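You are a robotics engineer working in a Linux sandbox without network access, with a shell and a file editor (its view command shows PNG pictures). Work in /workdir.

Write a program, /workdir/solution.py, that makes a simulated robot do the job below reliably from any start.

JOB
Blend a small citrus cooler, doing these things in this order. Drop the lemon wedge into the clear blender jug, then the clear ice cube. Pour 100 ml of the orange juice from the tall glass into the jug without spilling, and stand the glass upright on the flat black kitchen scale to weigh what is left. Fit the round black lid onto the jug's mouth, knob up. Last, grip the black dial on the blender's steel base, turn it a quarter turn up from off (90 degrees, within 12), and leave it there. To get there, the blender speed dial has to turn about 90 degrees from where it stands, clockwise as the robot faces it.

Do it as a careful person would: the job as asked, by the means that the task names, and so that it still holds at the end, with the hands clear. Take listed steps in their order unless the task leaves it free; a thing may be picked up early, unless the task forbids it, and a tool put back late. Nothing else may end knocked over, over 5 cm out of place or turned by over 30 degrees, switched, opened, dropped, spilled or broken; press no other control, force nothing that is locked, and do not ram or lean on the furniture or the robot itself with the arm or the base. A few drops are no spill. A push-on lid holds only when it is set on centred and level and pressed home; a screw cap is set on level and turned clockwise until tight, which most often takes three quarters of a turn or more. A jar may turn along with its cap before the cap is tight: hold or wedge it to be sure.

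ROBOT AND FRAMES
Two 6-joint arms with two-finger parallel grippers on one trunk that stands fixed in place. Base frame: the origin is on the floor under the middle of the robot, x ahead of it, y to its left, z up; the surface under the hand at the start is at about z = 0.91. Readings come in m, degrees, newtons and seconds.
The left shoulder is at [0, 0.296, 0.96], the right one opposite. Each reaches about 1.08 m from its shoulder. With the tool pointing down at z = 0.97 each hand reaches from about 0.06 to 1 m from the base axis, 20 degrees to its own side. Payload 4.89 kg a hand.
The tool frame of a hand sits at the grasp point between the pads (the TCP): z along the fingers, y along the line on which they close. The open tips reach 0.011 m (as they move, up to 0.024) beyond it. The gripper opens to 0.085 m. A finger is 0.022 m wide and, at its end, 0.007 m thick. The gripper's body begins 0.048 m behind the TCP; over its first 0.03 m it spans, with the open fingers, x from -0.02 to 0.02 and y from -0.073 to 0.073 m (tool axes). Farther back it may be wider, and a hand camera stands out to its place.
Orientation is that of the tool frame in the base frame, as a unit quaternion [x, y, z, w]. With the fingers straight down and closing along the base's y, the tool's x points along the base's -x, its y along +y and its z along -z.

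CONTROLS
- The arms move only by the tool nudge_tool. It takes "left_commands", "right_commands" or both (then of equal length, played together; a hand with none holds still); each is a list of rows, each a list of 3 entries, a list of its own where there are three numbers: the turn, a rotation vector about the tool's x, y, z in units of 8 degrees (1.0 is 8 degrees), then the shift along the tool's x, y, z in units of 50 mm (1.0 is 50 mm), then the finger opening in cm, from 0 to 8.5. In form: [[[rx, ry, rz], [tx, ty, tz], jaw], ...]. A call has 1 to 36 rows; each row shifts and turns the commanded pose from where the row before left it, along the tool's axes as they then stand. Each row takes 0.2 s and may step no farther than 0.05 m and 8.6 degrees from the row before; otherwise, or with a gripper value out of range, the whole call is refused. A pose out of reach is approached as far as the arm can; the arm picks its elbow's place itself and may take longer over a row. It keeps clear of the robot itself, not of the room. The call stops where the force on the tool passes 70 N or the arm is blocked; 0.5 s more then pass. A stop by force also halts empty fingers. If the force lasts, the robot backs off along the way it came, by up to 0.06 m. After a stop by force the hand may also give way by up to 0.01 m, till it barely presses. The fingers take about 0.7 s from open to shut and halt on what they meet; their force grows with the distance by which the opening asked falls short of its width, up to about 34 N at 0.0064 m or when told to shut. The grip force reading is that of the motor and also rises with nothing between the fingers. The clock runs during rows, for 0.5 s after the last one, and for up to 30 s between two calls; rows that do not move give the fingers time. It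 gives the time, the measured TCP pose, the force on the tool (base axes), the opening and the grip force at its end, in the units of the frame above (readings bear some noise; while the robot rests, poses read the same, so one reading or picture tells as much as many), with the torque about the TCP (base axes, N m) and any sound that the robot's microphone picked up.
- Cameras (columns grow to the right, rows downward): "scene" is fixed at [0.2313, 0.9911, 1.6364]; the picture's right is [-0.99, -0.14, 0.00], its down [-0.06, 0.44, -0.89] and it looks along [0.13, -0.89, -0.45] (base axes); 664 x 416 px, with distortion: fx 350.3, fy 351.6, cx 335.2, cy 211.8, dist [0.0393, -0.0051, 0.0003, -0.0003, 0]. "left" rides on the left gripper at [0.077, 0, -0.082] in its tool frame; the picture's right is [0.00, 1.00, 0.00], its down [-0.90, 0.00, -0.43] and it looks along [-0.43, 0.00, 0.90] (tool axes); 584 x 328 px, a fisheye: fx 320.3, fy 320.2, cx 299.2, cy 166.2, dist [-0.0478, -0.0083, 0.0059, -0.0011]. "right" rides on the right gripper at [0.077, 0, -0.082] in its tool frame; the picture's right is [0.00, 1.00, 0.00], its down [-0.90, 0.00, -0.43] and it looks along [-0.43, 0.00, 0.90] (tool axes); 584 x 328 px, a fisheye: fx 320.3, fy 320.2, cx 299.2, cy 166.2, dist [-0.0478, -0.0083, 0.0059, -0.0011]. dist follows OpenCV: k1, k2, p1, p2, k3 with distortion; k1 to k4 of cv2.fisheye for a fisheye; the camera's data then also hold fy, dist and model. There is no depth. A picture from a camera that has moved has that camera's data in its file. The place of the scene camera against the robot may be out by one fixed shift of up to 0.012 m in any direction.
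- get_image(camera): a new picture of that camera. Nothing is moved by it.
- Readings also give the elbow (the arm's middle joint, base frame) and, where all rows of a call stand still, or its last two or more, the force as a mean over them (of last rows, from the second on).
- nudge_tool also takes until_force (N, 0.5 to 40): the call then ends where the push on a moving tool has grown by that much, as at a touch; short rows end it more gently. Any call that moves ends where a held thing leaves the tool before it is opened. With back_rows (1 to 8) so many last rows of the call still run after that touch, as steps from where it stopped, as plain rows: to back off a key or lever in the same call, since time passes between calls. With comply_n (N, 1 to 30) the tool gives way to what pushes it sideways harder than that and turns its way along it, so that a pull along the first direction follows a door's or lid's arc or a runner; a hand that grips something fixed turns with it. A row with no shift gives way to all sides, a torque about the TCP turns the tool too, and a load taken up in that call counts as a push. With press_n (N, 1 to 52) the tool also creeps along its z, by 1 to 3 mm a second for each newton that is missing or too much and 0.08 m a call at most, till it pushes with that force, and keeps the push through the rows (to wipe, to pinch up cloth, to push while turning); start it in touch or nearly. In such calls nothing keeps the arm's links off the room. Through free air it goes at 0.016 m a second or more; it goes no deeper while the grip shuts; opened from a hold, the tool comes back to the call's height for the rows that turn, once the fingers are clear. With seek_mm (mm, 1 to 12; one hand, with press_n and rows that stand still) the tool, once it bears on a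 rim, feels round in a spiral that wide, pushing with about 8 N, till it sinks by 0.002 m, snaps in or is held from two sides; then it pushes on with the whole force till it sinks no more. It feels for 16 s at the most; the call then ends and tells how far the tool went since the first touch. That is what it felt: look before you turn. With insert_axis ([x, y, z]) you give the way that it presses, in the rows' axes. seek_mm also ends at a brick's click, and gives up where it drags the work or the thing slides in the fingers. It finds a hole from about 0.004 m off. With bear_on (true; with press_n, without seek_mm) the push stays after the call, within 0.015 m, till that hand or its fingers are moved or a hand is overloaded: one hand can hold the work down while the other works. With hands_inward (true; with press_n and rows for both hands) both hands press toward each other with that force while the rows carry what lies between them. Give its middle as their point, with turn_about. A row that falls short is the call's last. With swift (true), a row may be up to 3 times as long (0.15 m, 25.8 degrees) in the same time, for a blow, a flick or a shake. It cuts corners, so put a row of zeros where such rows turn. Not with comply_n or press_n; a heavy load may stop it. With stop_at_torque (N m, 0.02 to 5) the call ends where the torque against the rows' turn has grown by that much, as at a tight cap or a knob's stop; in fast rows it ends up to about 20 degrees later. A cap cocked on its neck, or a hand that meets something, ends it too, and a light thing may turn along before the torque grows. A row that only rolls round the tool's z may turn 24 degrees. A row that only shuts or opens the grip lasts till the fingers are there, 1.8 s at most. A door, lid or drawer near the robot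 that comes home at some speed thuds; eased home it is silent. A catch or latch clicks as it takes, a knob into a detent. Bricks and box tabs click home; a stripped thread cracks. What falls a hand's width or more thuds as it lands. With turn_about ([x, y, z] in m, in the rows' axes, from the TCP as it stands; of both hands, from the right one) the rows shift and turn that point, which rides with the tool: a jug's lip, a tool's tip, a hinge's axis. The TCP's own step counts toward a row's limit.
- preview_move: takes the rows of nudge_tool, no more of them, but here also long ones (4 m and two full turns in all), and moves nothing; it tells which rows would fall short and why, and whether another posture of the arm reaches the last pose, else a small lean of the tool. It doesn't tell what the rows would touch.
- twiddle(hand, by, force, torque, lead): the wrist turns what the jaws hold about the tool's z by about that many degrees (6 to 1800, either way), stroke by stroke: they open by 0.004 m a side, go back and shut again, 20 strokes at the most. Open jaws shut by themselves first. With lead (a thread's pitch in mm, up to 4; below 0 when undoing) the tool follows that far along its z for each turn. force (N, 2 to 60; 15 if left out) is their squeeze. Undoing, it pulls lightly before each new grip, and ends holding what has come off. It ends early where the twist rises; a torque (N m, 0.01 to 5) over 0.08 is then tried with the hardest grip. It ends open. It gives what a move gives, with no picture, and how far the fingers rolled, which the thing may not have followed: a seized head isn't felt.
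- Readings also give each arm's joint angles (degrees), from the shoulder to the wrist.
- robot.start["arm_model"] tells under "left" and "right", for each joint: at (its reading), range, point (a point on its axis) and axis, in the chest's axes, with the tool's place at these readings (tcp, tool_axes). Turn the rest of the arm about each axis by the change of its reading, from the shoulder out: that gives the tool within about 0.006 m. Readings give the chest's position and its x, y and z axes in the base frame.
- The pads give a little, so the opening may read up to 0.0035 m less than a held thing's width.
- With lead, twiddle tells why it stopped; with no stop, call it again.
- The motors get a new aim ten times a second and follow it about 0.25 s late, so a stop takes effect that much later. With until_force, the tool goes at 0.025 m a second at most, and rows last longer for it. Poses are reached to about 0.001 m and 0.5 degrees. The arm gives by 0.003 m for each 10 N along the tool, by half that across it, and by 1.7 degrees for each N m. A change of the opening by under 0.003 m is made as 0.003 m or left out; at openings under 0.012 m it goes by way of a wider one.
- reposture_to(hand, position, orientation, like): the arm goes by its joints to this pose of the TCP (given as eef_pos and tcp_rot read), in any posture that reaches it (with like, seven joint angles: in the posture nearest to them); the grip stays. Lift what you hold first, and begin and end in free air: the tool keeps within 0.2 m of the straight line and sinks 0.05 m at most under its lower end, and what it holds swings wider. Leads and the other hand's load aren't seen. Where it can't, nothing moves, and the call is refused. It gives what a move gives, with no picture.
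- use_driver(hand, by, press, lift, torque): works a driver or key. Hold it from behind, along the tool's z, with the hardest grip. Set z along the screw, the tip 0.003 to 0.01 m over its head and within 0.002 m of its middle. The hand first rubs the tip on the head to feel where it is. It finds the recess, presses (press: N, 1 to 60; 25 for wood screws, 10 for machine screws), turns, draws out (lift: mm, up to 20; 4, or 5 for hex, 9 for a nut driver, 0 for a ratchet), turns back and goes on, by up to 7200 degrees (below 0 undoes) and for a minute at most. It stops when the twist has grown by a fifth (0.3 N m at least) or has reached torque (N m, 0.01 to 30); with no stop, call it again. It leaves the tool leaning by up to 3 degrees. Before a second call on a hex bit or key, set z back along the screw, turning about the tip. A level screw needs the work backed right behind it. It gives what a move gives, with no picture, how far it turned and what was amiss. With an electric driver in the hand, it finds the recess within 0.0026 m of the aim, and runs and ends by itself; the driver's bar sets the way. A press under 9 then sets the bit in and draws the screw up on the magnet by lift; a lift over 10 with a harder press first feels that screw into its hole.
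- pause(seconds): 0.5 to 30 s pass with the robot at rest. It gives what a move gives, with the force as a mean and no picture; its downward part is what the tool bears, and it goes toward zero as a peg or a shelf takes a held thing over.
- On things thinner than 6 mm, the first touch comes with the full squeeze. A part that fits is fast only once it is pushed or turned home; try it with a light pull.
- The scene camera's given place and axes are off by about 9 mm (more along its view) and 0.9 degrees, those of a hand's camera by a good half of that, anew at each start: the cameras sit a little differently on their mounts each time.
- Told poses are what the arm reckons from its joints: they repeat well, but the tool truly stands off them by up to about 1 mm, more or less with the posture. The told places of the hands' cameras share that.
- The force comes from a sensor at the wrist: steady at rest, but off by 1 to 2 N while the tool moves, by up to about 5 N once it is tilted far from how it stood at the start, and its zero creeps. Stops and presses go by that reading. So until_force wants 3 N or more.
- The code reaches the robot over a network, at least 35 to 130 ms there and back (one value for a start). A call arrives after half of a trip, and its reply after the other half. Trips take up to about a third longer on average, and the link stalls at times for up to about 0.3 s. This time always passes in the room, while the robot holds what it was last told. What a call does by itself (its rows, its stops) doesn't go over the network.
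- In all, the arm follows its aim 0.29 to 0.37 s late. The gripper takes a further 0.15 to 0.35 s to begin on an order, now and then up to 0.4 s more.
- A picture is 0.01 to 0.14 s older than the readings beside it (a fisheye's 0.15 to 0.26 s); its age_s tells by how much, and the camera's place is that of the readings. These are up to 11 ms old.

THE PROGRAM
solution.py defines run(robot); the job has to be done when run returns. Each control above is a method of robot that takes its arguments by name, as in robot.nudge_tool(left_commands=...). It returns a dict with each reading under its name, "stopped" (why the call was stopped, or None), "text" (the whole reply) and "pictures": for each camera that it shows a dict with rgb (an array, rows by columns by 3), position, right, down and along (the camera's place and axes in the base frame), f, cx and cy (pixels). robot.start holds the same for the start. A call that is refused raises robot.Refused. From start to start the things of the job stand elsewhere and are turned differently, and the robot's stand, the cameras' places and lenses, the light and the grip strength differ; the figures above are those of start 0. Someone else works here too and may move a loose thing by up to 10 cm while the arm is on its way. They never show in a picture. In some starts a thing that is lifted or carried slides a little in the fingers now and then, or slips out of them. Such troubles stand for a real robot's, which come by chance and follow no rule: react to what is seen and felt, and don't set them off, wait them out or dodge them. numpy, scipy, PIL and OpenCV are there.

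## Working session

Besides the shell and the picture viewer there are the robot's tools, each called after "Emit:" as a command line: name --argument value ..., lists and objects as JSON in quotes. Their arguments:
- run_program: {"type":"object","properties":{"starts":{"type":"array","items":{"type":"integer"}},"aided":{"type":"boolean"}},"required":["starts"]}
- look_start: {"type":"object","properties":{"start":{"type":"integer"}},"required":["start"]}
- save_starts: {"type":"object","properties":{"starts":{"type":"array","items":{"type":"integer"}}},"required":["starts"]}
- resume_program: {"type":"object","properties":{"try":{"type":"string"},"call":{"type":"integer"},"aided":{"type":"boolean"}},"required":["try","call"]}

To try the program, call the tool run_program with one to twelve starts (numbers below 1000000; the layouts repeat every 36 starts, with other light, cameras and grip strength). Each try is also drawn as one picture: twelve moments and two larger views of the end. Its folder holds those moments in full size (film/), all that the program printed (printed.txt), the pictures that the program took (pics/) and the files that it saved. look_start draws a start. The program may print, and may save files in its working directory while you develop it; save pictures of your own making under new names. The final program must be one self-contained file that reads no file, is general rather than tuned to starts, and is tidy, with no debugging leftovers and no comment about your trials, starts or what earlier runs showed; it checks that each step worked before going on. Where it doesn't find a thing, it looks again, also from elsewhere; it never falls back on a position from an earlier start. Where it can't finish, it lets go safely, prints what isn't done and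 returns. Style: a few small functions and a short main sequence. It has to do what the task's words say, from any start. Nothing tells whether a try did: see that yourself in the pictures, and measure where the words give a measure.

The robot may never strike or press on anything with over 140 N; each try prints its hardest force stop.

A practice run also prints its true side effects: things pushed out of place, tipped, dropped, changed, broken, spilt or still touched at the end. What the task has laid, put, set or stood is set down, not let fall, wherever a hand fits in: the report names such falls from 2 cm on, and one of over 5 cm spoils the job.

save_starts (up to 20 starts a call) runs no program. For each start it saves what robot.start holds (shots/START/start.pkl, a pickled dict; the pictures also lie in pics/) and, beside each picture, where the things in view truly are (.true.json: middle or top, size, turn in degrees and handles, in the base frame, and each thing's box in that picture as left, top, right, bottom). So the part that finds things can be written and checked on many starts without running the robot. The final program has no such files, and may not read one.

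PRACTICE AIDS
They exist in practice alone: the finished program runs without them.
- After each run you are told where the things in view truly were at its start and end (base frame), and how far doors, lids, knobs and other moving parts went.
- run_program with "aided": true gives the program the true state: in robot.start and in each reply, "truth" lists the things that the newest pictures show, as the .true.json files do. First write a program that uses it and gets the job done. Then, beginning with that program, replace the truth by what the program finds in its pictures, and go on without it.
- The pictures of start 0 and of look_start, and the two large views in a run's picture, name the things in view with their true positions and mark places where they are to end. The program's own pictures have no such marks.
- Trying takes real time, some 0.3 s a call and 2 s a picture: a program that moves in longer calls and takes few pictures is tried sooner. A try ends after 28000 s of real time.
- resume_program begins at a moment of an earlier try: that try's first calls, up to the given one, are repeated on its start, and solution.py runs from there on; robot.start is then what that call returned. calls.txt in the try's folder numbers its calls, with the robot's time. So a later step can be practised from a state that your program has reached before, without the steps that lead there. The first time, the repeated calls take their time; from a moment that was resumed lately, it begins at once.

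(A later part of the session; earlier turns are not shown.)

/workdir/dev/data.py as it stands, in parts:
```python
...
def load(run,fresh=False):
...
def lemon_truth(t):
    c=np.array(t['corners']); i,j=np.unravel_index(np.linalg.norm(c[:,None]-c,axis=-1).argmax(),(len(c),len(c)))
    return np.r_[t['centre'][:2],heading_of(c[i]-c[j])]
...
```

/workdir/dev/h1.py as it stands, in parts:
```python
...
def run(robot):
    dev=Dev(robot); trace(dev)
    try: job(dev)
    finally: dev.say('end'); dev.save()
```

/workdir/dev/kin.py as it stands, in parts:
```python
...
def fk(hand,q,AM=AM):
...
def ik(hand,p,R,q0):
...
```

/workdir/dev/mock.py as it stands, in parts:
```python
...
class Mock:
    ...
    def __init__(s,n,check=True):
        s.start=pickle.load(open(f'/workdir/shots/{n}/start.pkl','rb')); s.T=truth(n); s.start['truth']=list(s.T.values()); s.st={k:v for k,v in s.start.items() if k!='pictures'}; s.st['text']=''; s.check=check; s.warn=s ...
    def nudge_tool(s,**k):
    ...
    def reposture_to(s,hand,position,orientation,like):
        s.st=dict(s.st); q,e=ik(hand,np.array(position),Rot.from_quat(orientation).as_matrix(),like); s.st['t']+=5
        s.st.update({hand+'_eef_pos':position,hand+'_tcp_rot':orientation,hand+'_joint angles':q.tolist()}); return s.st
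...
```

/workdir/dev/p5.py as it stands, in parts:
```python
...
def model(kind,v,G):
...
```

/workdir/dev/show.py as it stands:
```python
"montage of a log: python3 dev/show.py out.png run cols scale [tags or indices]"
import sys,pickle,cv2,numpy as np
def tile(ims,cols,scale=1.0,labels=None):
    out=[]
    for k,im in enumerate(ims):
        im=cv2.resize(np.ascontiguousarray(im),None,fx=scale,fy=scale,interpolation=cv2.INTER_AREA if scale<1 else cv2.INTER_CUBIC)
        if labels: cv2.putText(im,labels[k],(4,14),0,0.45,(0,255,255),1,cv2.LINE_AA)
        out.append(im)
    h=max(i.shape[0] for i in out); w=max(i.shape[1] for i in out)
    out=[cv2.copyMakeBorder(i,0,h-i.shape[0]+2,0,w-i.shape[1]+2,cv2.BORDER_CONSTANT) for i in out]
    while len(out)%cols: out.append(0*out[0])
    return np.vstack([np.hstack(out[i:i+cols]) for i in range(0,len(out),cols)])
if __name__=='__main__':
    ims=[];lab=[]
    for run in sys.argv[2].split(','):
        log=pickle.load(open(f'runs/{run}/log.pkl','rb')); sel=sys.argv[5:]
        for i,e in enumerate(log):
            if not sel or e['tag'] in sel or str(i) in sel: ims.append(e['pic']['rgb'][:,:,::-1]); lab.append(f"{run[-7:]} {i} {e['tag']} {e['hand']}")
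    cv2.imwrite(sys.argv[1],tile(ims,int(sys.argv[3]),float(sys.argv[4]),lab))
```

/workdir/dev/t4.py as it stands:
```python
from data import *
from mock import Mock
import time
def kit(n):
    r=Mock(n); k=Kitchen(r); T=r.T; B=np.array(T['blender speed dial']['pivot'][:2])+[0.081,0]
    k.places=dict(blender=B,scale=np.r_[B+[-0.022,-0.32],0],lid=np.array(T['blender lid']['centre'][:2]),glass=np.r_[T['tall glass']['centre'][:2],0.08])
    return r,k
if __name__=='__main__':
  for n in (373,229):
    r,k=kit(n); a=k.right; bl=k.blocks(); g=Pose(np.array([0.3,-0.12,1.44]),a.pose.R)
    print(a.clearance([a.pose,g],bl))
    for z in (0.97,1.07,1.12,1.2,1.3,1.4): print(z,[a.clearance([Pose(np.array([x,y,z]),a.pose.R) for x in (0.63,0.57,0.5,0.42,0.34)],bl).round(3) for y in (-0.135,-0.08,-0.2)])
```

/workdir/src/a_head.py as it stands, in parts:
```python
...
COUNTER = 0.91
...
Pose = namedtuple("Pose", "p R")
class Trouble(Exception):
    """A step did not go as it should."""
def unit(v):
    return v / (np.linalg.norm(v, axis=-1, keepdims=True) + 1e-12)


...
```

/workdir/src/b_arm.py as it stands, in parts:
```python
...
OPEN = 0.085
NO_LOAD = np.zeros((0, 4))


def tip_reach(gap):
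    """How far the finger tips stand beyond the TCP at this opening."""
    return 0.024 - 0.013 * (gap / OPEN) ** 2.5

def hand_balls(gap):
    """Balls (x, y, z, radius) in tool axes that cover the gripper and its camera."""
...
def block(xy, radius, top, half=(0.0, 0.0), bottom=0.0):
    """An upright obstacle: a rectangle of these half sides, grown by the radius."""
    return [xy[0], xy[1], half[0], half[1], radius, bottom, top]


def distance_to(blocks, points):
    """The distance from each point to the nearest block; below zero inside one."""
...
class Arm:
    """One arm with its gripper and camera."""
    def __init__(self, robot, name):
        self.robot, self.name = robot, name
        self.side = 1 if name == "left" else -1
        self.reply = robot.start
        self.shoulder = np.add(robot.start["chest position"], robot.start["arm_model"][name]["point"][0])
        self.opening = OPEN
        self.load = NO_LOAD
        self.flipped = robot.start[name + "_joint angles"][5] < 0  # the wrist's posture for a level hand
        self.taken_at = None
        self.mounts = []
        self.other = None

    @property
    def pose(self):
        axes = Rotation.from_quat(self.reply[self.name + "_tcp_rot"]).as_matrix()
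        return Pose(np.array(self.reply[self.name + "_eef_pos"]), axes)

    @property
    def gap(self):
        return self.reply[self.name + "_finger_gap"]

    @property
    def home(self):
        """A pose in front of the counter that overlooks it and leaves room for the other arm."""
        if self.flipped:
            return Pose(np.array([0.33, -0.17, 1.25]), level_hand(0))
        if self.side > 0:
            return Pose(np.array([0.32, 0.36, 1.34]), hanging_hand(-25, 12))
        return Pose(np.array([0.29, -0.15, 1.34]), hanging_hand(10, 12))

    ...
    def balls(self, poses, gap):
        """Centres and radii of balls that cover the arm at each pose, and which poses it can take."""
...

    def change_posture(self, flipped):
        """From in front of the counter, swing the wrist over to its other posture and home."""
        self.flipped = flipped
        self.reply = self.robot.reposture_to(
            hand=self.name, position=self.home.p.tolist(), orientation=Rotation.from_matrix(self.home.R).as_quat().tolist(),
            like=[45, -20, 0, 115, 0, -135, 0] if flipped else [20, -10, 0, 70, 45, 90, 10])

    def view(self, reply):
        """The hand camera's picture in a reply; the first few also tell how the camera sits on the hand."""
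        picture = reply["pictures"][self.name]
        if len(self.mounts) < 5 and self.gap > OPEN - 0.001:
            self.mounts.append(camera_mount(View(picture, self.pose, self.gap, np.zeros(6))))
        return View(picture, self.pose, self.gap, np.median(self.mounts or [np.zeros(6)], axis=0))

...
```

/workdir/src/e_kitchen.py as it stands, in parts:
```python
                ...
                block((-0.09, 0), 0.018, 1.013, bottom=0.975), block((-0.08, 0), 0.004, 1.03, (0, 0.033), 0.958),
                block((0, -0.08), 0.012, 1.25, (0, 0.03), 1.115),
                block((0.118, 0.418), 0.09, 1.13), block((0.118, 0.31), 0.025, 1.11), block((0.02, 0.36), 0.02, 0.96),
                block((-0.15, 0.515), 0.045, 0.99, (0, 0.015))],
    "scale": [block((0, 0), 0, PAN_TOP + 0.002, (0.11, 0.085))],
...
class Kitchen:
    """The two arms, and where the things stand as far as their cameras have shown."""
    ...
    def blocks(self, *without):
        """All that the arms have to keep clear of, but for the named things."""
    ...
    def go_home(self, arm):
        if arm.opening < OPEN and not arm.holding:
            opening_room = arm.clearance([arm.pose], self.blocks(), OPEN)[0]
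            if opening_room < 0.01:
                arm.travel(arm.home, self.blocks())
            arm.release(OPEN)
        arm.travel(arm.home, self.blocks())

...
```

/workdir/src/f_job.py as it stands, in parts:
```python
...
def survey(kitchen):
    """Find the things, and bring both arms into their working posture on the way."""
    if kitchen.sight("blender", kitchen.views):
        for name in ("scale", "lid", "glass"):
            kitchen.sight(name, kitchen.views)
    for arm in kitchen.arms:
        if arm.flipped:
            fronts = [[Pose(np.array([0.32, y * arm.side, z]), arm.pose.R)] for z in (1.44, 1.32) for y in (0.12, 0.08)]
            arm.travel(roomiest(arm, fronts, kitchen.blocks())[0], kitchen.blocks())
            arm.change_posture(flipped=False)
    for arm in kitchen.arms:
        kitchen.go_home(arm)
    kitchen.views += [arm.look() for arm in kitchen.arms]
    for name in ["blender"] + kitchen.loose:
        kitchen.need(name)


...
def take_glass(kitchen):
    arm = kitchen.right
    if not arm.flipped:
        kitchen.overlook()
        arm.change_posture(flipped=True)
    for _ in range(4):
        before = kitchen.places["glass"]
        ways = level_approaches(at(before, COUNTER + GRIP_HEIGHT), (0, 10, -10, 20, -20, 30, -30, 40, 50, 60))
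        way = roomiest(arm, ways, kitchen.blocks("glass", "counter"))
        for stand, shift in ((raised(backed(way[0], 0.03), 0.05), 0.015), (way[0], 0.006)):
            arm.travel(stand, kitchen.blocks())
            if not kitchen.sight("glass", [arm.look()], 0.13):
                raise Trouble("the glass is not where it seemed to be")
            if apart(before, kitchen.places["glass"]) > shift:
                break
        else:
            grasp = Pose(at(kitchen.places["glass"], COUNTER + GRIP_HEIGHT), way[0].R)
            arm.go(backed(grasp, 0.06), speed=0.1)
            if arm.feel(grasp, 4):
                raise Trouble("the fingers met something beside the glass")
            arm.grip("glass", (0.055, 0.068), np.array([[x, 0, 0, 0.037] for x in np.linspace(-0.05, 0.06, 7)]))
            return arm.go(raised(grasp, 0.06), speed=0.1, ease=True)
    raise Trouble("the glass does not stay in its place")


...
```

View /workdir/runs/012_start373/film.png

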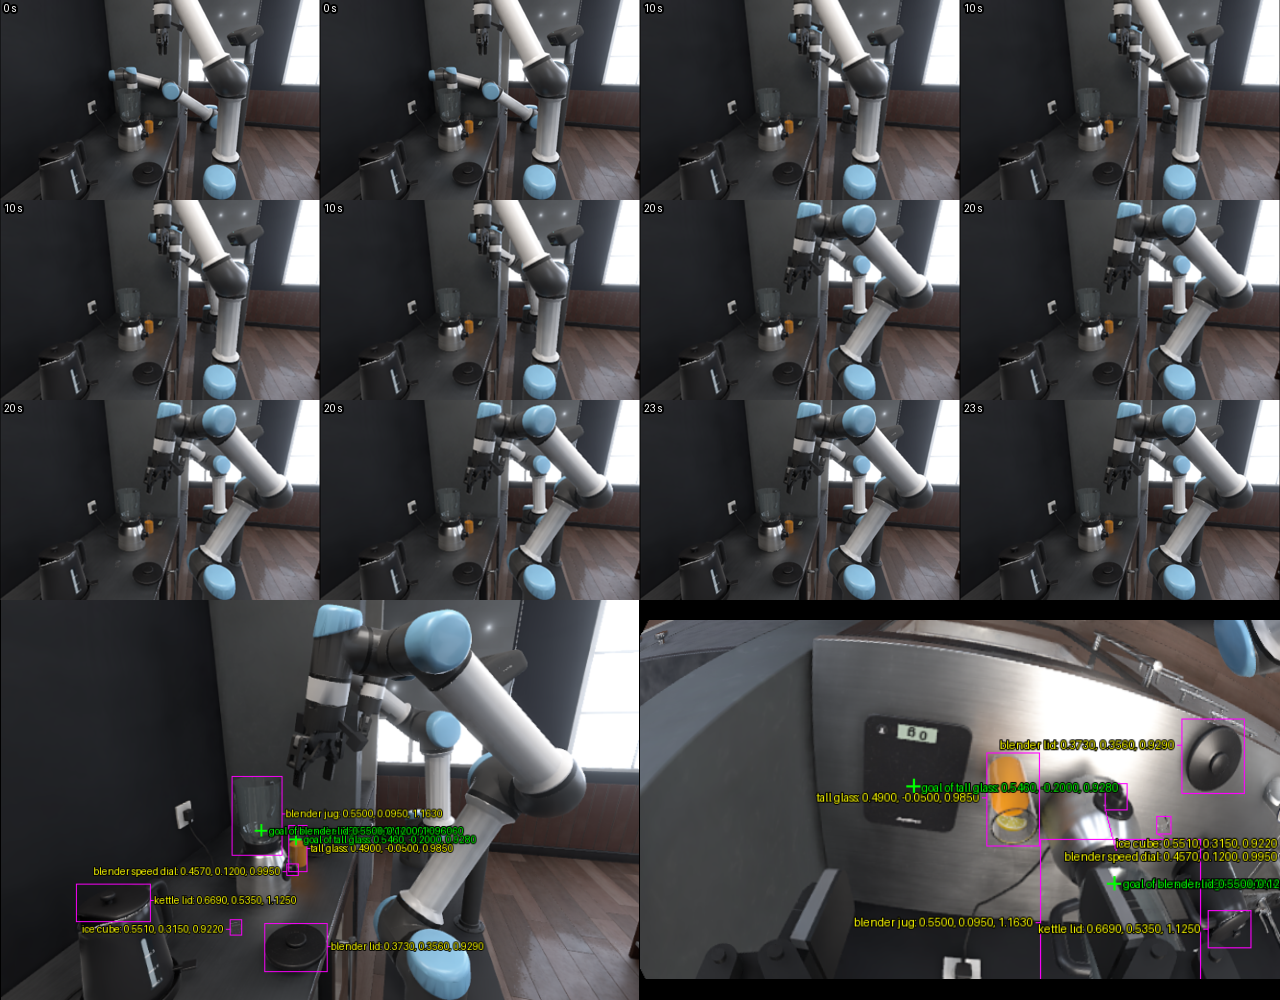

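View /workdir/dev/v.png

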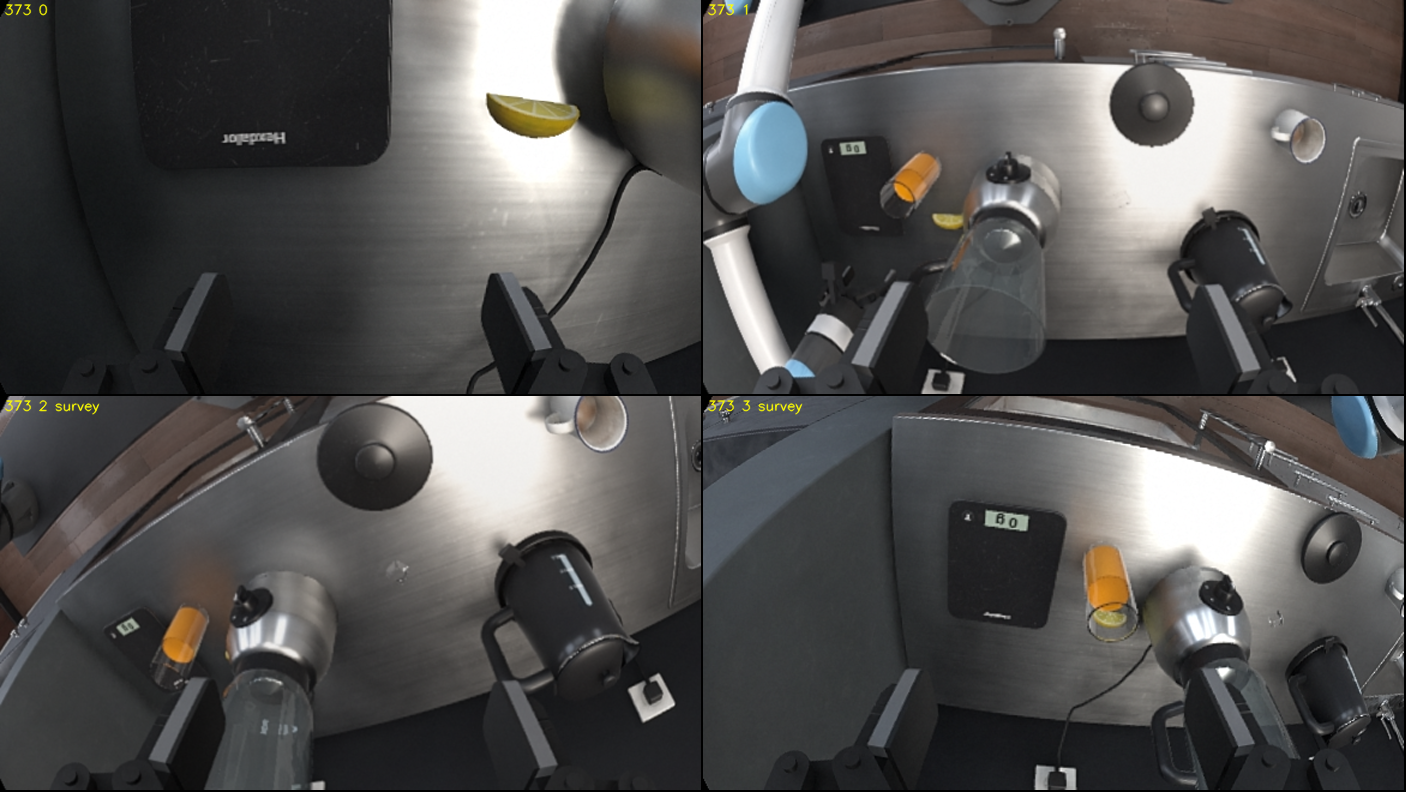

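```bash
cd /workdir/dev && cat > t6.py <<'EOF'
from t4 import *
from kin import fk,ik,allik
r,k=kit(373); a=k.right
print(r.start['right_joint angles'], r.start['arm_model']['right']['range'])
def sweep(q0,q1):
    for s in np.linspace(0,1,11):
        q=q0+(q1-q0)*s; p,R,pts=fk('right',q)
        print(round(s,1),q.round(),'tcp',p.round(3),'el',pts[3].round(3),'w1',pts[4].round(3),'w2',pts[5].round(3),'w3',pts[6].round(3))
A=Pose(np.array([0.32,-0.12,1.32]),a.pose.R)
q0,e=ik('right',A.p,A.R,r.start['right_joint angles']); print(e)
a.flipped=False; H=a.home; q1,e=ik('right',H.p,H.R,[20,-10,0,70,45,90,10]); print(e)
sweep(q0,q1)
a.flipped=True; F=a.home; q2,e=ik('right',F.p,F.R,[45,-20,0,115,0,-135,0]); print(e)
sweep(q1,q2)
EOF
python3 t6.py
```

```text
[14.3, 55.6, 0.0, 18.2, 253.8, -90.0, -165.7] [[-170.0, 170.0], [-95.0, 112.0], [0.0, 0.0], [2.0, 164.0], [-66.0, 273.0], [-170.0, 170.0], [-175.0, 175.0]]
2.566761974048817e-15
1.280771118191127e-15
0.0 [  29.   19.    0.   41.  239.  -90. -151.] tcp [ 0.32 -0.12  1.32] el [ 0.175 -0.347  1.363] w1 [ 0.469 -0.182  1.562] w2 [ 0.407 -0.071  1.562] w3 [ 0.32  -0.12   1.462]
0.1 [  29.   15.    0.   45.  223.  -72. -133.] tcp [ 0.203 -0.097  1.38 ] el [ 0.151 -0.361  1.371] w1 [ 0.445 -0.194  1.57 ] w2 [ 0.382 -0.084  1.57 ] w3 [ 0.26  -0.117  1.509]
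0.2 [  30.   11.    0.   49.  206.  -53. -116.] tcp [ 0.12  -0.065  1.471] el [ 0.126 -0.374  1.377] w1 [ 0.42  -0.208  1.577] w2 [ 0.357 -0.097  1.577] w3 [ 0.217 -0.108  1.566]
0.3 [ 30.   7.   0.  52. 189. -35. -99.] tcp [ 0.085 -0.022  1.571] el [ 0.101 -0.388  1.382] w1 [ 0.395 -0.221  1.581] w2 [ 0.332 -0.111  1.581] w3 [ 0.198 -0.093  1.622]
0.4 [ 30.   3.   0.  56. 172. -16. -82.] tcp [0.103 0.027 1.65 ] el [ 0.076 -0.403  1.384] w1 [ 0.369 -0.235  1.584] w2 [ 0.306 -0.125  1.584] w3 [ 0.203 -0.073  1.665]
0.5 [ 30.  -1.   0.  60. 155.   2. -65.] tcp [0.159 0.071 1.685] el [ 0.051 -0.417  1.385] w1 [ 0.344 -0.249  1.584] w2 [ 0.281 -0.139  1.584] w3 [ 0.225 -0.055  1.684]
0.6 [ 30.  -5.   0.  64. 138.  20. -48.] tcp [0.231 0.095 1.664] el [ 0.026 -0.432  1.384] w1 [ 0.319 -0.263  1.583] w2 [ 0.255 -0.153  1.583] w3 [ 0.255 -0.045  1.674]
0.7 [ 30.  -9.   0.  68. 121.  39. -31.] tcp [0.292 0.087 1.596] el [ 0.001 -0.446  1.38 ] w1 [ 0.293 -0.277  1.579] w2 [ 0.23  -0.167  1.579] w3 [ 0.279 -0.048  1.638]
0.8 [ 30. -13.   0.  72. 105.  57. -14.] tcp [0.325 0.04  1.501] el [-0.023 -0.461  1.375] w1 [ 0.268 -0.291  1.574] w2 [ 0.205 -0.181  1.574] w3 [ 0.29  -0.069  1.585]
0.9 [ 30. -16.   0.  76.  88.  76.   3.] tcp [ 0.322 -0.043  1.407] el [-0.048 -0.475  1.368] w1 [ 0.244 -0.304  1.567] w2 [ 0.18  -0.195  1.567] w3 [ 0.283 -0.106  1.528]
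1.0 [ 30. -20.   0.  80.  71.  94.  20.] tcp [ 0.29 -0.15  1.34] el [-0.071 -0.489  1.358] w1 [ 0.22  -0.318  1.557] w2 [ 0.156 -0.208  1.557] w3 [ 0.261 -0.155  1.479]
2.167942561066027e-15
0.0 [ 30. -20.   0.  80.  71.  94.  20.] tcp [ 0.29 -0.15  1.34] el [-0.071 -0.489  1.358] w1 [ 0.22  -0.318  1.557] w2 [ 0.156 -0.208  1.557] w3 [ 0.261 -0.155  1.479]
0.1 [ 33. -21.   0.  83.  64.  71.  18.] tcp [ 0.199 -0.077  1.312] el [-0.071 -0.495  1.357] w1 [ 0.222 -0.308  1.538] w2 [ 0.154 -0.201  1.538] w3 [ 0.222 -0.119  1.446]
0.2 [ 35. -21.   0.  87.  57.  47.  16.] tcp [ 0.115 -0.019  1.328] el [-0.071 -0.502  1.356] w1 [ 0.223 -0.299  1.519] w2 [ 0.15  -0.195  1.519] w3 [ 0.184 -0.089  1.431]
0.3 [ 37. -22.   0.  90.  49.  23.  14.] tcp [0.064 0.027 1.375] el [-0.07  -0.509  1.355] w1 [ 0.222 -0.291  1.499] w2 [ 0.146 -0.189  1.499] w3 [ 0.156 -0.066  1.428]
0.4 [ 39. -22.   0.  94.  42.  -0.  12.] tcp [0.057 0.06  1.43 ] el [-0.069 -0.515  1.354] w1 [ 0.22  -0.282  1.478] w2 [ 0.14  -0.183  1.478] w3 [ 0.146 -0.051  1.43 ]
0.5 [ 41. -23.   0.  97.  35. -24.  10.] tcp [0.093 0.08  1.469] el [-0.068 -0.522  1.352] w1 [ 0.217 -0.275  1.457] w2 [ 0.134 -0.179  1.457] w3 [ 0.151 -0.042  1.425]
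0.6 [ 43. -23.   0. 101.  28. -47.   8.] tcp [0.16  0.082 1.476] el [-0.067 -0.529  1.351] w1 [ 0.213 -0.268  1.436] w2 [ 0.126 -0.175  1.436] w3 [ 0.168 -0.043  1.408]
0.7 [ 45. -24.   0. 104.  21. -71.   6.] tcp [0.236 0.06  1.444] el [-0.065 -0.536  1.35 ] w1 [ 0.208 -0.262  1.415] w2 [ 0.118 -0.172  1.415] w3 [ 0.188 -0.055  1.377]
0.8 [ 47. -24.   0. 107.  14. -94.   4.] tcp [0.299 0.009 1.383] el [-0.063 -0.542  1.348] w1 [ 0.202 -0.256  1.394] w2 [ 0.109 -0.17   1.393] w3 [ 0.201 -0.081  1.334]
0.9 [  49.  -24.    0.  111.    6. -118.    2.] tcp [ 0.333 -0.07   1.311] el [-0.06  -0.549  1.347] w1 [ 0.195 -0.252  1.372] w2 [ 0.099 -0.169  1.372] w3 [ 0.202 -0.121  1.289]
1.0 [  51.  -25.    0.  114.   -1. -141.    0.] tcp [ 0.33 -0.17  1.25] el [-0.057 -0.556  1.346] w1 [ 0.187 -0.249  1.35 ] w2 [ 0.088 -0.17   1.35 ] w3 [ 0.188 -0.17   1.25 ]
```

```bash
cd /workdir/dev && cat > t6.py <<'EOF'
from t4 import *
from kin import fk,ik,allik
r,k=kit(373); a=k.right; L=k.left
L.reply=dict(L.reply,left_eef_pos=L.home.p,left_tcp_rot=Rotation.from_matrix(L.home.R).as_quat())
bl=k.blocks()+[block((0.55,0.02),0.07,1.267),block((0.49,-0.15),0.04,1.07)]
oc,orad,_=L.balls([L.pose],OPEN)
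def room(q):
    p,R,pts=fk('right',q); hb=hand_balls(OPEN)
    c=[p+hb[:,:3]@R.T]; rad=[hb[:,3]]
    for u,v in ((pts[3],pts[4]),(pts[4],pts[5])):
        c.append(np.linspace(u-0.3*(v-u)*(np.linalg.norm(v-u)<.2),v,8)); rad.append(np.full(8,0.05))
    c=np.vstack(c); rad=np.concatenate(rad)
    return (distance_to(bl[:2],c)-rad).min(),(distance_to(bl[2:],c)-rad).min(),(cdist(c,oc[0])-orad-rad[:,None]).min()
def seg(q0,q1):
    q0,q1=np.array(q0,float),np.array(q1,float)
    P=np.array([fk('right',q0+(q1-q0)*s)[0] for s in np.linspace(0,1,21)])
    dev=cdist(P,np.linspace(P[0],P[-1],50)).min(1).max(); sink=min(P[0,2],P[-1,2])-P[:,2].min()
    rm=np.array([room(q0+(q1-q0)*s) for s in np.linspace(0,1,21)]).min(0)
    print(q0.round(),'->',q1.round(),'tcp',P[-1].round(2),'dev %.3f sink %.3f'%(dev,sink),'post/room/left',rm.round(3))
N=[30,-20,0,80,71,94,20]; F=[51,-25,0,114,-1,-141,0]; O=[29,19,0,41,239,-90,-151]
for path in ([N,[15,-18,0,85,40,-20,10],F],[N,[20,-15,0,80,50,30,15],[25,-18,0,90,25,-50,5],F],
             [O,[25,15,0,45,235,-25,-145],[20,5,0,60,150,10,-60],[15,-15,0,80,70,30,10],N],
             [O,[25,15,0,45,215,-25,-125],[20,0,0,60,130,25,-45],N]):
    print()
    for u,v in zip(path,path[1:]): seg(u,v)
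EOF
python3 t6.py
```

```text
[ 30. -20.   0.  80.  71.  94.  20.] -> [ 15. -18.   0.  85.  40. -20.  10.] tcp [0.31 0.02 1.55] dev 0.129 sink 0.013 post/room/left [ 0.11  -0.037  0.244]
[ 15. -18.   0.  85.  40. -20.  10.] -> [  51.  -25.    0.  114.   -1. -141.    0.] tcp [ 0.33 -0.17  1.25] dev 0.063 sink 0.000 post/room/left [ 0.128 -0.037  0.258]

[ 30. -20.   0.  80.  71.  94.  20.] -> [ 20. -15.   0.  80.  50.  30.  15.] tcp [0.23 0.01 1.39] dev 0.045 sink 0.015 post/room/left [ 0.133 -0.032  0.25 ]
[ 20. -15.   0.  80.  50.  30.  15.] -> [ 25. -18.   0.  90.  25. -50.   5.] tcp [0.34 0.03 1.54] dev 0.067 sink 0.000 post/room/left [ 0.134 -0.032  0.227]
[ 25. -18.   0.  90.  25. -50.   5.] -> [  51.  -25.    0.  114.   -1. -141.    0.] tcp [ 0.33 -0.17  1.25] dev 0.048 sink 0.000 post/room/left [ 0.126 -0.012  0.256]

[  29.   19.    0.   41.  239.  -90. -151.] -> [  25.   15.    0.   45.  235.  -25. -145.] tcp [0.22 0.04 1.47] dev 0.038 sink 0.000 post/room/left [0.123 0.029 0.217]
[  25.   15.    0.   45.  235.  -25. -145.] -> [ 20.   5.   0.  60. 150.  10. -60.] tcp [0.35 0.08 1.65] dev 0.083 sink 0.000 post/room/left [0.114 0.005 0.214]
[ 20.   5.   0.  60. 150.  10. -60.] -> [ 15. -15.   0.  80.  70.  30.  10.] tcp [0.31 0.   1.42] dev 0.043 sink 0.000 post/room/left [ 0.191 -0.05   0.243]
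[ 15. -15.   0.  80.  70.  30.  10.] -> [ 30. -20.   0.  80.  71.  94.  20.] tcp [ 0.29 -0.15  1.34] dev 0.039 sink 0.004 post/room/left [ 0.153 -0.05   0.264]

[  29.   19.    0.   41.  239.  -90. -151.] -> [  25.   15.    0.   45.  215.  -25. -125.] tcp [0.2  0.03 1.52] dev 0.046 sink 0.000 post/room/left [0.11  0.029 0.219]
[  25.   15.    0.   45.  215.  -25. -125.] -> [ 20.   0.   0.  60. 130.  25. -45.] tcp [0.38 0.07 1.64] dev 0.101 sink 0.000 post/room/left [ 0.105 -0.     0.216]
[ 20.   0.   0.  60. 130.  25. -45.] -> [ 30. -20.   0.  80.  71.  94.  20.] tcp [ 0.29 -0.15  1.34] dev 0.062 sink 0.000 post/room/left [ 0.153 -0.005  0.254]
```

```bash
cd /workdir/dev && python3 - <<'EOF'
s=open('t6.py').read()
s=s[:s.index('for path in')]+'''for path in ([N,[35,-20,0,90,40,-20,10],F],[N,[40,-22,0,95,35,-25,10],F],
             [O,[35,10,0,50,215,-25,-125],[35,-5,0,65,130,25,-45],N],
             [O,[35,5,0,55,180,-20,-90],[35,-20,0,90,40,-20,10],N],
             [O,[33,5,0,55,170,-20,-80],N]):
    print()
    for u,v in zip(path,path[1:]): seg(u,v)
'''
open('t6.py','w').write(s)
EOF
python3 t6.py
```

```text
[ 30. -20.   0.  80.  71.  94.  20.] -> [ 35. -20.   0.  90.  40. -20.  10.] tcp [0.14 0.08 1.52] dev 0.113 sink 0.018 post/room/left [0.032 0.018 0.164]
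[ 35. -20.   0.  90.  40. -20.  10.] -> [  51.  -25.    0.  114.   -1. -141.    0.] tcp [ 0.33 -0.17  1.25] dev 0.103 sink 0.000 post/room/left [0.061 0.028 0.19 ]

[ 30. -20.   0.  80.  71.  94.  20.] -> [ 40. -22.   0.  95.  35. -25.  10.] tcp [0.11 0.08 1.49] dev 0.113 sink 0.024 post/room/left [0.009 0.018 0.134]
[ 40. -22.   0.  95.  35. -25.  10.] -> [  51.  -25.    0.  114.   -1. -141.    0.] tcp [ 0.33 -0.17  1.25] dev 0.104 sink 0.000 post/room/left [0.036 0.047 0.162]

[  29.   19.    0.   41.  239.  -90. -151.] -> [  35.   10.    0.   50.  215.  -25. -125.] tcp [0.09 0.03 1.52] dev 0.041 sink 0.000 post/room/left [0.005 0.042 0.218]
[  35.   10.    0.   50.  215.  -25. -125.] -> [ 35.  -5.   0.  65. 130.  25. -45.] tcp [0.21 0.12 1.64] dev 0.098 sink 0.000 post/room/left [-0.008  0.061  0.173]
[ 35.  -5.   0.  65. 130.  25. -45.] -> [ 30. -20.   0.  80.  71.  94.  20.] tcp [ 0.29 -0.15  1.34] dev 0.080 sink 0.000 post/room/left [0.12  0.013 0.17 ]

[  29.   19.    0.   41.  239.  -90. -151.] -> [ 35.   5.   0.  55. 180. -20. -90.] tcp [0.06 0.02 1.62] dev 0.071 sink 0.000 post/room/left [-0.011  0.042  0.246]
[ 35.   5.   0.  55. 180. -20. -90.] -> [ 35. -20.   0.  90.  40. -20.  10.] tcp [0.14 0.08 1.52] dev 0.079 sink 0.000 post/room/left [0.009 0.028 0.175]
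[ 35. -20.   0.  90.  40. -20.  10.] -> [ 30. -20.   0.  80.  71.  94.  20.] tcp [ 0.29 -0.15  1.34] dev 0.113 sink 0.018 post/room/left [0.032 0.018 0.164]

[  29.   19.    0.   41.  239.  -90. -151.] -> [ 33.   5.   0.  55. 170. -20. -80.] tcp [0.08 0.03 1.65] dev 0.084 sink 0.000 post/room/left [0.006 0.042 0.238]
[ 33.   5.   0.  55. 170. -20. -80.] -> [ 30. -20.   0.  80.  71.  94.  20.] tcp [ 0.29 -0.15  1.34] dev 0.188 sink 0.000 post/room/left [0.043 0.011 0.181]
```

```bash
cd /workdir/dev && python3 - <<'EOF'
s=open('t6.py').read()
s=s[:s.index('for path in')]+'''for path in ([N,[33,-15,0,85,40,-20,10],F],
             [O,[29,15,0,45,215,-25,-125],[29,0,0,60,130,25,-45],N]):
    print()
    for u,v in zip(path,path[1:]): seg(u,v)
'''
open('t6.py','w').write(s)
EOF
python3 t6.py; python3 -c "
import pickle
s=pickle.load(open('/workdir/shots/0/start.pkl','rb')); print(s['arm_model']['right']); print(s.keys())"
```

```text
[ 30. -20.   0.  80.  71.  94.  20.] -> [ 33. -15.   0.  85.  40. -20.  10.] tcp [0.19 0.09 1.53] dev 0.117 sink 0.016 post/room/left [0.056 0.013 0.177]
[ 33. -15.   0.  85.  40. -20.  10.] -> [  51.  -25.    0.  114.   -1. -141.    0.] tcp [ 0.33 -0.17  1.25] dev 0.091 sink 0.000 post/room/left [0.1   0.028 0.178]

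[  29.   19.    0.   41.  239.  -90. -151.] -> [  29.   15.    0.   45.  215.  -25. -125.] tcp [0.16 0.04 1.52] dev 0.044 sink 0.000 post/room/left [0.081 0.042 0.204]
[  29.   15.    0.   45.  215.  -25. -125.] -> [ 29.   0.   0.  60. 130.  25. -45.] tcp [0.3  0.12 1.64] dev 0.097 sink 0.000 post/room/left [0.07  0.042 0.188]
[ 29.   0.   0.  60. 130.  25. -45.] -> [ 30. -20.   0.  80.  71.  94.  20.] tcp [ 0.29 -0.15  1.34] dev 0.069 sink 0.000 post/room/left [0.153 0.007 0.188]
{'at': [19.96, 7.02, 0.0, 24.03, 31.05, 90.02, 19.95], 'range': [[-170.0, 170.0], [-95.0, 112.0], [0.0, 0.0], [2.0, 164.0], [-66.0, 273.0], [-170.0, 170.0], [-175.0, 175.0]], 'point': [[0.06, -0.42, 0.0], [0.0129, -0.2903, 0.0], [0.0129, -0.2903, 0.0], [0.1064, -0.3957, 0.4218], [0.2964, -0.3267, 0.7577], [0.2531, -0.2073, 0.7577], [0.3471, -0.1732, 0.6577]], 'axis': [[0.0, 0.0, 1.0], [-0.3413, 0.94, 0.0], [0.0, 0.0, 0.0], [-0.3413, 0.94, 0.0], [0.3413, -0.94, 0.0], [-0.94, -0.3413, 0.0], [0.0001, -0.0003, -1.0]], 'slides': [False, False, False, False, False, False, False], 'tcp': [0.3471, -0.1733, 0.5156], 'tool_axes': [[-1.0, -0.0001, -0.0001], [-0.0001, 1.0, -0.0003], [0.0001, -0.0003, -1.0]]}
dict_keys(['stopped', 'text', 't', 'left_eef_pos', 'left_tcp_rot', 'left_wrist_force', 'left_ft_torque', 'left_finger_gap', 'left_grasp_force', 'left_joint angles', 'left_elbow', 'right_eef_pos', 'right_tcp_rot', 'right_wrist_force', 'right_ft_torque', 'right_finger_gap', 'right_grasp_force', 'right_joint angles', 'right_elbow', 'chest position', 'chest axes', 'pictures', 'arm_model'])
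```

```bash
cd /workdir && python3 - <<'EOF'
def sub(f,a,b):
    s=open(f).read(); assert s.count(a)==1,(f,a,s.count(a)); open(f,'w').write(s.replace(a,b))
f='src/b_arm.py'
sub(f,'''NO_LOAD = np.zeros((0, 4))
''','''NO_LOAD = np.zeros((0, 4))

# Joint angles by which the wrist swings over between its two postures, all in front of the counter.
TO_LEVEL_POSTURE = [(33, -15, 0, 85, 40, -20, 10), (51, -25, 0, 114, -1, -141, 0)]
TO_HANGING_POSTURE = [(29, 15, 0, 45, 215, -25, -125), (29, 0, 0, 60, 130, 25, -45), (30, -20, 0, 80, 71, 94, 20)]
''')
sub(f,'''        self.shoulder = np.add(robot.start["chest position"], robot.start["arm_model"][name]["point"][0])
''','''        self.model, self.chest = robot.start["arm_model"][name], np.array(robot.start["chest position"])
        self.shoulder = self.chest + self.model["point"][0]
''')
sub(f,'''        self.flipped = robot.start[name + "_joint angles"][5] < 0  # the wrist's posture for a level hand
''','')
sub(f,'''    @property
    def home(self):''','''    @property
    def flipped(self):
        """Whether the wrist is in its posture for a level hand."""
        return self.reply[self.name + "_joint angles"][5] < 0

    @property
    def home(self):''')
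s=open(f).read(); i=s.index('    def change_posture'); j=s.index('    def view(')
s=s[:i]+'''    def change_posture(self, stages):
        """Go through these sets of joint angles."""
        for joints in stages:
            p, axes = np.array(self.model["tcp"]), Rotation.from_matrix(np.transpose(self.model["tool_axes"]))
            for point, axis, angle in zip(*(np.array(column)[::-1] for column in (
                    self.model["point"], self.model["axis"], np.subtract(joints, self.model["at"])))):
                turn = Rotation.from_rotvec(angle * axis, degrees=True)
                p, axes = point + turn.apply(p - point), turn * axes
            self.reply = self.robot.reposture_to(hand=self.name, position=(self.chest + p).tolist(),
                                                 orientation=axes.as_quat().tolist(), like=list(joints))
            if self.reply["stopped"]:
                raise Trouble(f"the {self.name} arm was stopped while it changed its posture")

'''+s[j:]
open(f,'w').write(s)
f='src/f_job.py'
sub(f,'''    for arm in kitchen.arms:
        if arm.flipped:
''','''    for arm in sorted(kitchen.arms, key=lambda arm: arm.flipped):
        if arm.flipped:
''')
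sub(f,'''            arm.change_posture(flipped=False)
    for arm in kitchen.arms:
        kitchen.go_home(arm)
''','''            arm.change_posture(TO_HANGING_POSTURE)
        kitchen.go_home(arm)
''')
sub(f,'arm.change_posture(flipped=True)','arm.change_posture(TO_LEVEL_POSTURE)')
sub('src/e_kitchen.py','''                block((0, -0.08), 0.012, 1.25, (0, 0.03), 1.115),
''','''                block((0, -0.08), 0.012, 1.25, (0, 0.03), 1.115),
                block((0.125, -0.025), 0.035, COUNTER + 0.007), block((0.19, -0.065), 0.045, COUNTER + 0.007),
''')
EOF
cat > dev/smoke.py <<'EOF'
"whole job on the mock, with the finders replaced by the truth"
import sys,time
from data import *
import mock
exec(open('h1.py').read()) if 'dev' in sys.argv else None
def smoke(n):
    r=mock.Mock(n); T=r.T; B=np.array(T['blender speed dial']['pivot'][:2])+[0.081,0]
    TR=dict(blender=B,scale=np.r_[B+[-0.022,-0.32],0],lid=np.array(T['blender lid']['centre'][:2]),glass=np.r_[T['tall glass']['centre'][:2],0.0805],
        lemon=lemon_truth(T['lemon wedge']),ice=np.r_[T['ice cube']['centre'][:2],T['ice cube'].get('turn_deg',0)])
    g=globals(); gone=set(); state=dict(d=[0.0805,0.041],p=[0,90])
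    def sight(self,name,views,reach=None):
        if name in('lemon','ice') and name not in self.places and name in gone: return False
        gone.add(name); self.places[name]=TR[name]; return True
    Kitchen.sight=sight; Arm.view=lambda s,r:None
    g['fit_depth']=lambda *a:(state['d'].pop(0),0.6); g['fit_pointer']=lambda *a:(state['p'].pop(0),0.7)
    g['fit_juice']=lambda v,pl,b:(np.r_[pl.mean(0),0.041],0.6); g['fit_lid']=lambda v,pl,b:(pl.mean(0),0.7)
    feel=Arm.feel
    def f(s,goal,force,speed=0.025):
        touch=speed<0.02
        feel(s,Pose(goal.p-0.01*unit(goal.p-s.pose.p)*touch*.8,goal.R),force,speed); return touch
    Arm.feel=f; t=time.time(); print('start',n,end=' ')
    run(r); print('   sim',round(r.st['t']),'cpu',round(time.time()-t),flush=True); Arm.feel=feel
for n in sys.argv[1:]:
    if n.isdigit(): smoke(int(n))
EOF
cd dev; python3 -c "
import json;print([ {k:v for k,v in t.items() if k not in('corners',)} for t in json.load(open('/workdir/shots/5/pics/000_right.true.json'))['things'] if t['name']=='ice cube'])"; sed -i "s/s.st\['text'\]=''/s.st['text']=''; s.st['stopped']=None/" mock.py; python3 smoke.py dev 373; python3 smoke.py 13 19
```

```text
[{'name': 'ice cube', 'centre': [0.385, 0.11, 0.922], 'size': [0.025, 0.025, 0.025], 'yaw': -62.0, 'tilt': 0, 'foot_top_z': [0.91, 0.935], 'box': [422, 77, 439, 95]}]
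start 373 start 13 Traceback (most recent call last):
  File "/workdir/dev/smoke.py", line 24, in <module>
    if n.isdigit(): smoke(int(n))
                    ~~~~~^^^^^^^^
  File "/workdir/dev/smoke.py", line 22, in smoke
    run(r); print('   sim',round(r.st['t']),'cpu',round(time.time()-t),flush=True); Arm.feel=feel
    ~~~^^^
  File "<string>", line 48, in run
  File "src", line 1161, in run
  File "src", line 1143, in persist
  File "src", line 1046, in pour_and_weigh
  File "src", line 1010, in pour
  File "src", line 981, in depth_in_hand
  File "src", line 591, in fit_depth
  File "src", line 489, in score
  File "src", line 578, in outline
  File "src", line 530, in drum_outline
AttributeError: 'NoneType' object has no attribute 'eye'
Traceback (most recent call last):
  File "/workdir/dev/smoke.py", line 24, in <module>
    if n.isdigit(): smoke(int(n))
                    ~~~~~^^^^^^^^
  File "/workdir/dev/smoke.py", line 22, in smoke
    run(r); print('   sim',round(r.st['t']),'cpu',round(time.time()-t),flush=True); Arm.feel=feel
    ~~~^^^
  File "src", line 1161, in run
  File "src", line 1143, in persist
  File "src", line 1046, in pour_and_weigh
  File "src", line 1010, in pour
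  File "src", line 981, in depth_in_hand
  File "src", line 591, in fit_depth
  File "src", line 489, in score
  File "src", line 578, in outline
  File "src", line 530, in drum_outline
AttributeError: 'NoneType' object has no attribute 'eye'
```

```bash
cd /workdir/dev; sed -i "s/^from data import \*/exec(open('data.py').read())/; s/get('turn_deg',0)/get('yaw',0)/" smoke.py; (python3 smoke.py dev 373; tail -3 dev.txt) & python3 smoke.py 13 19; wait
```

```text
start 13 103 ml of juice are in the jug.
The job is done.
   sim 173 cpu 13
start 373 103 ml of juice are in the jug.
The job is done.
   sim 192 cpu 17
129 190    fit_pointer  90 0.7 
130 192 PRINT The job is done.
130 192 end
start 19 103 ml of juice are in the jug.
The job is done.
   sim 176 cpu 6
```

```bash
cd /workdir && cat src/*.py dev/h1.py > solution.py
```

```text
(no output)
```

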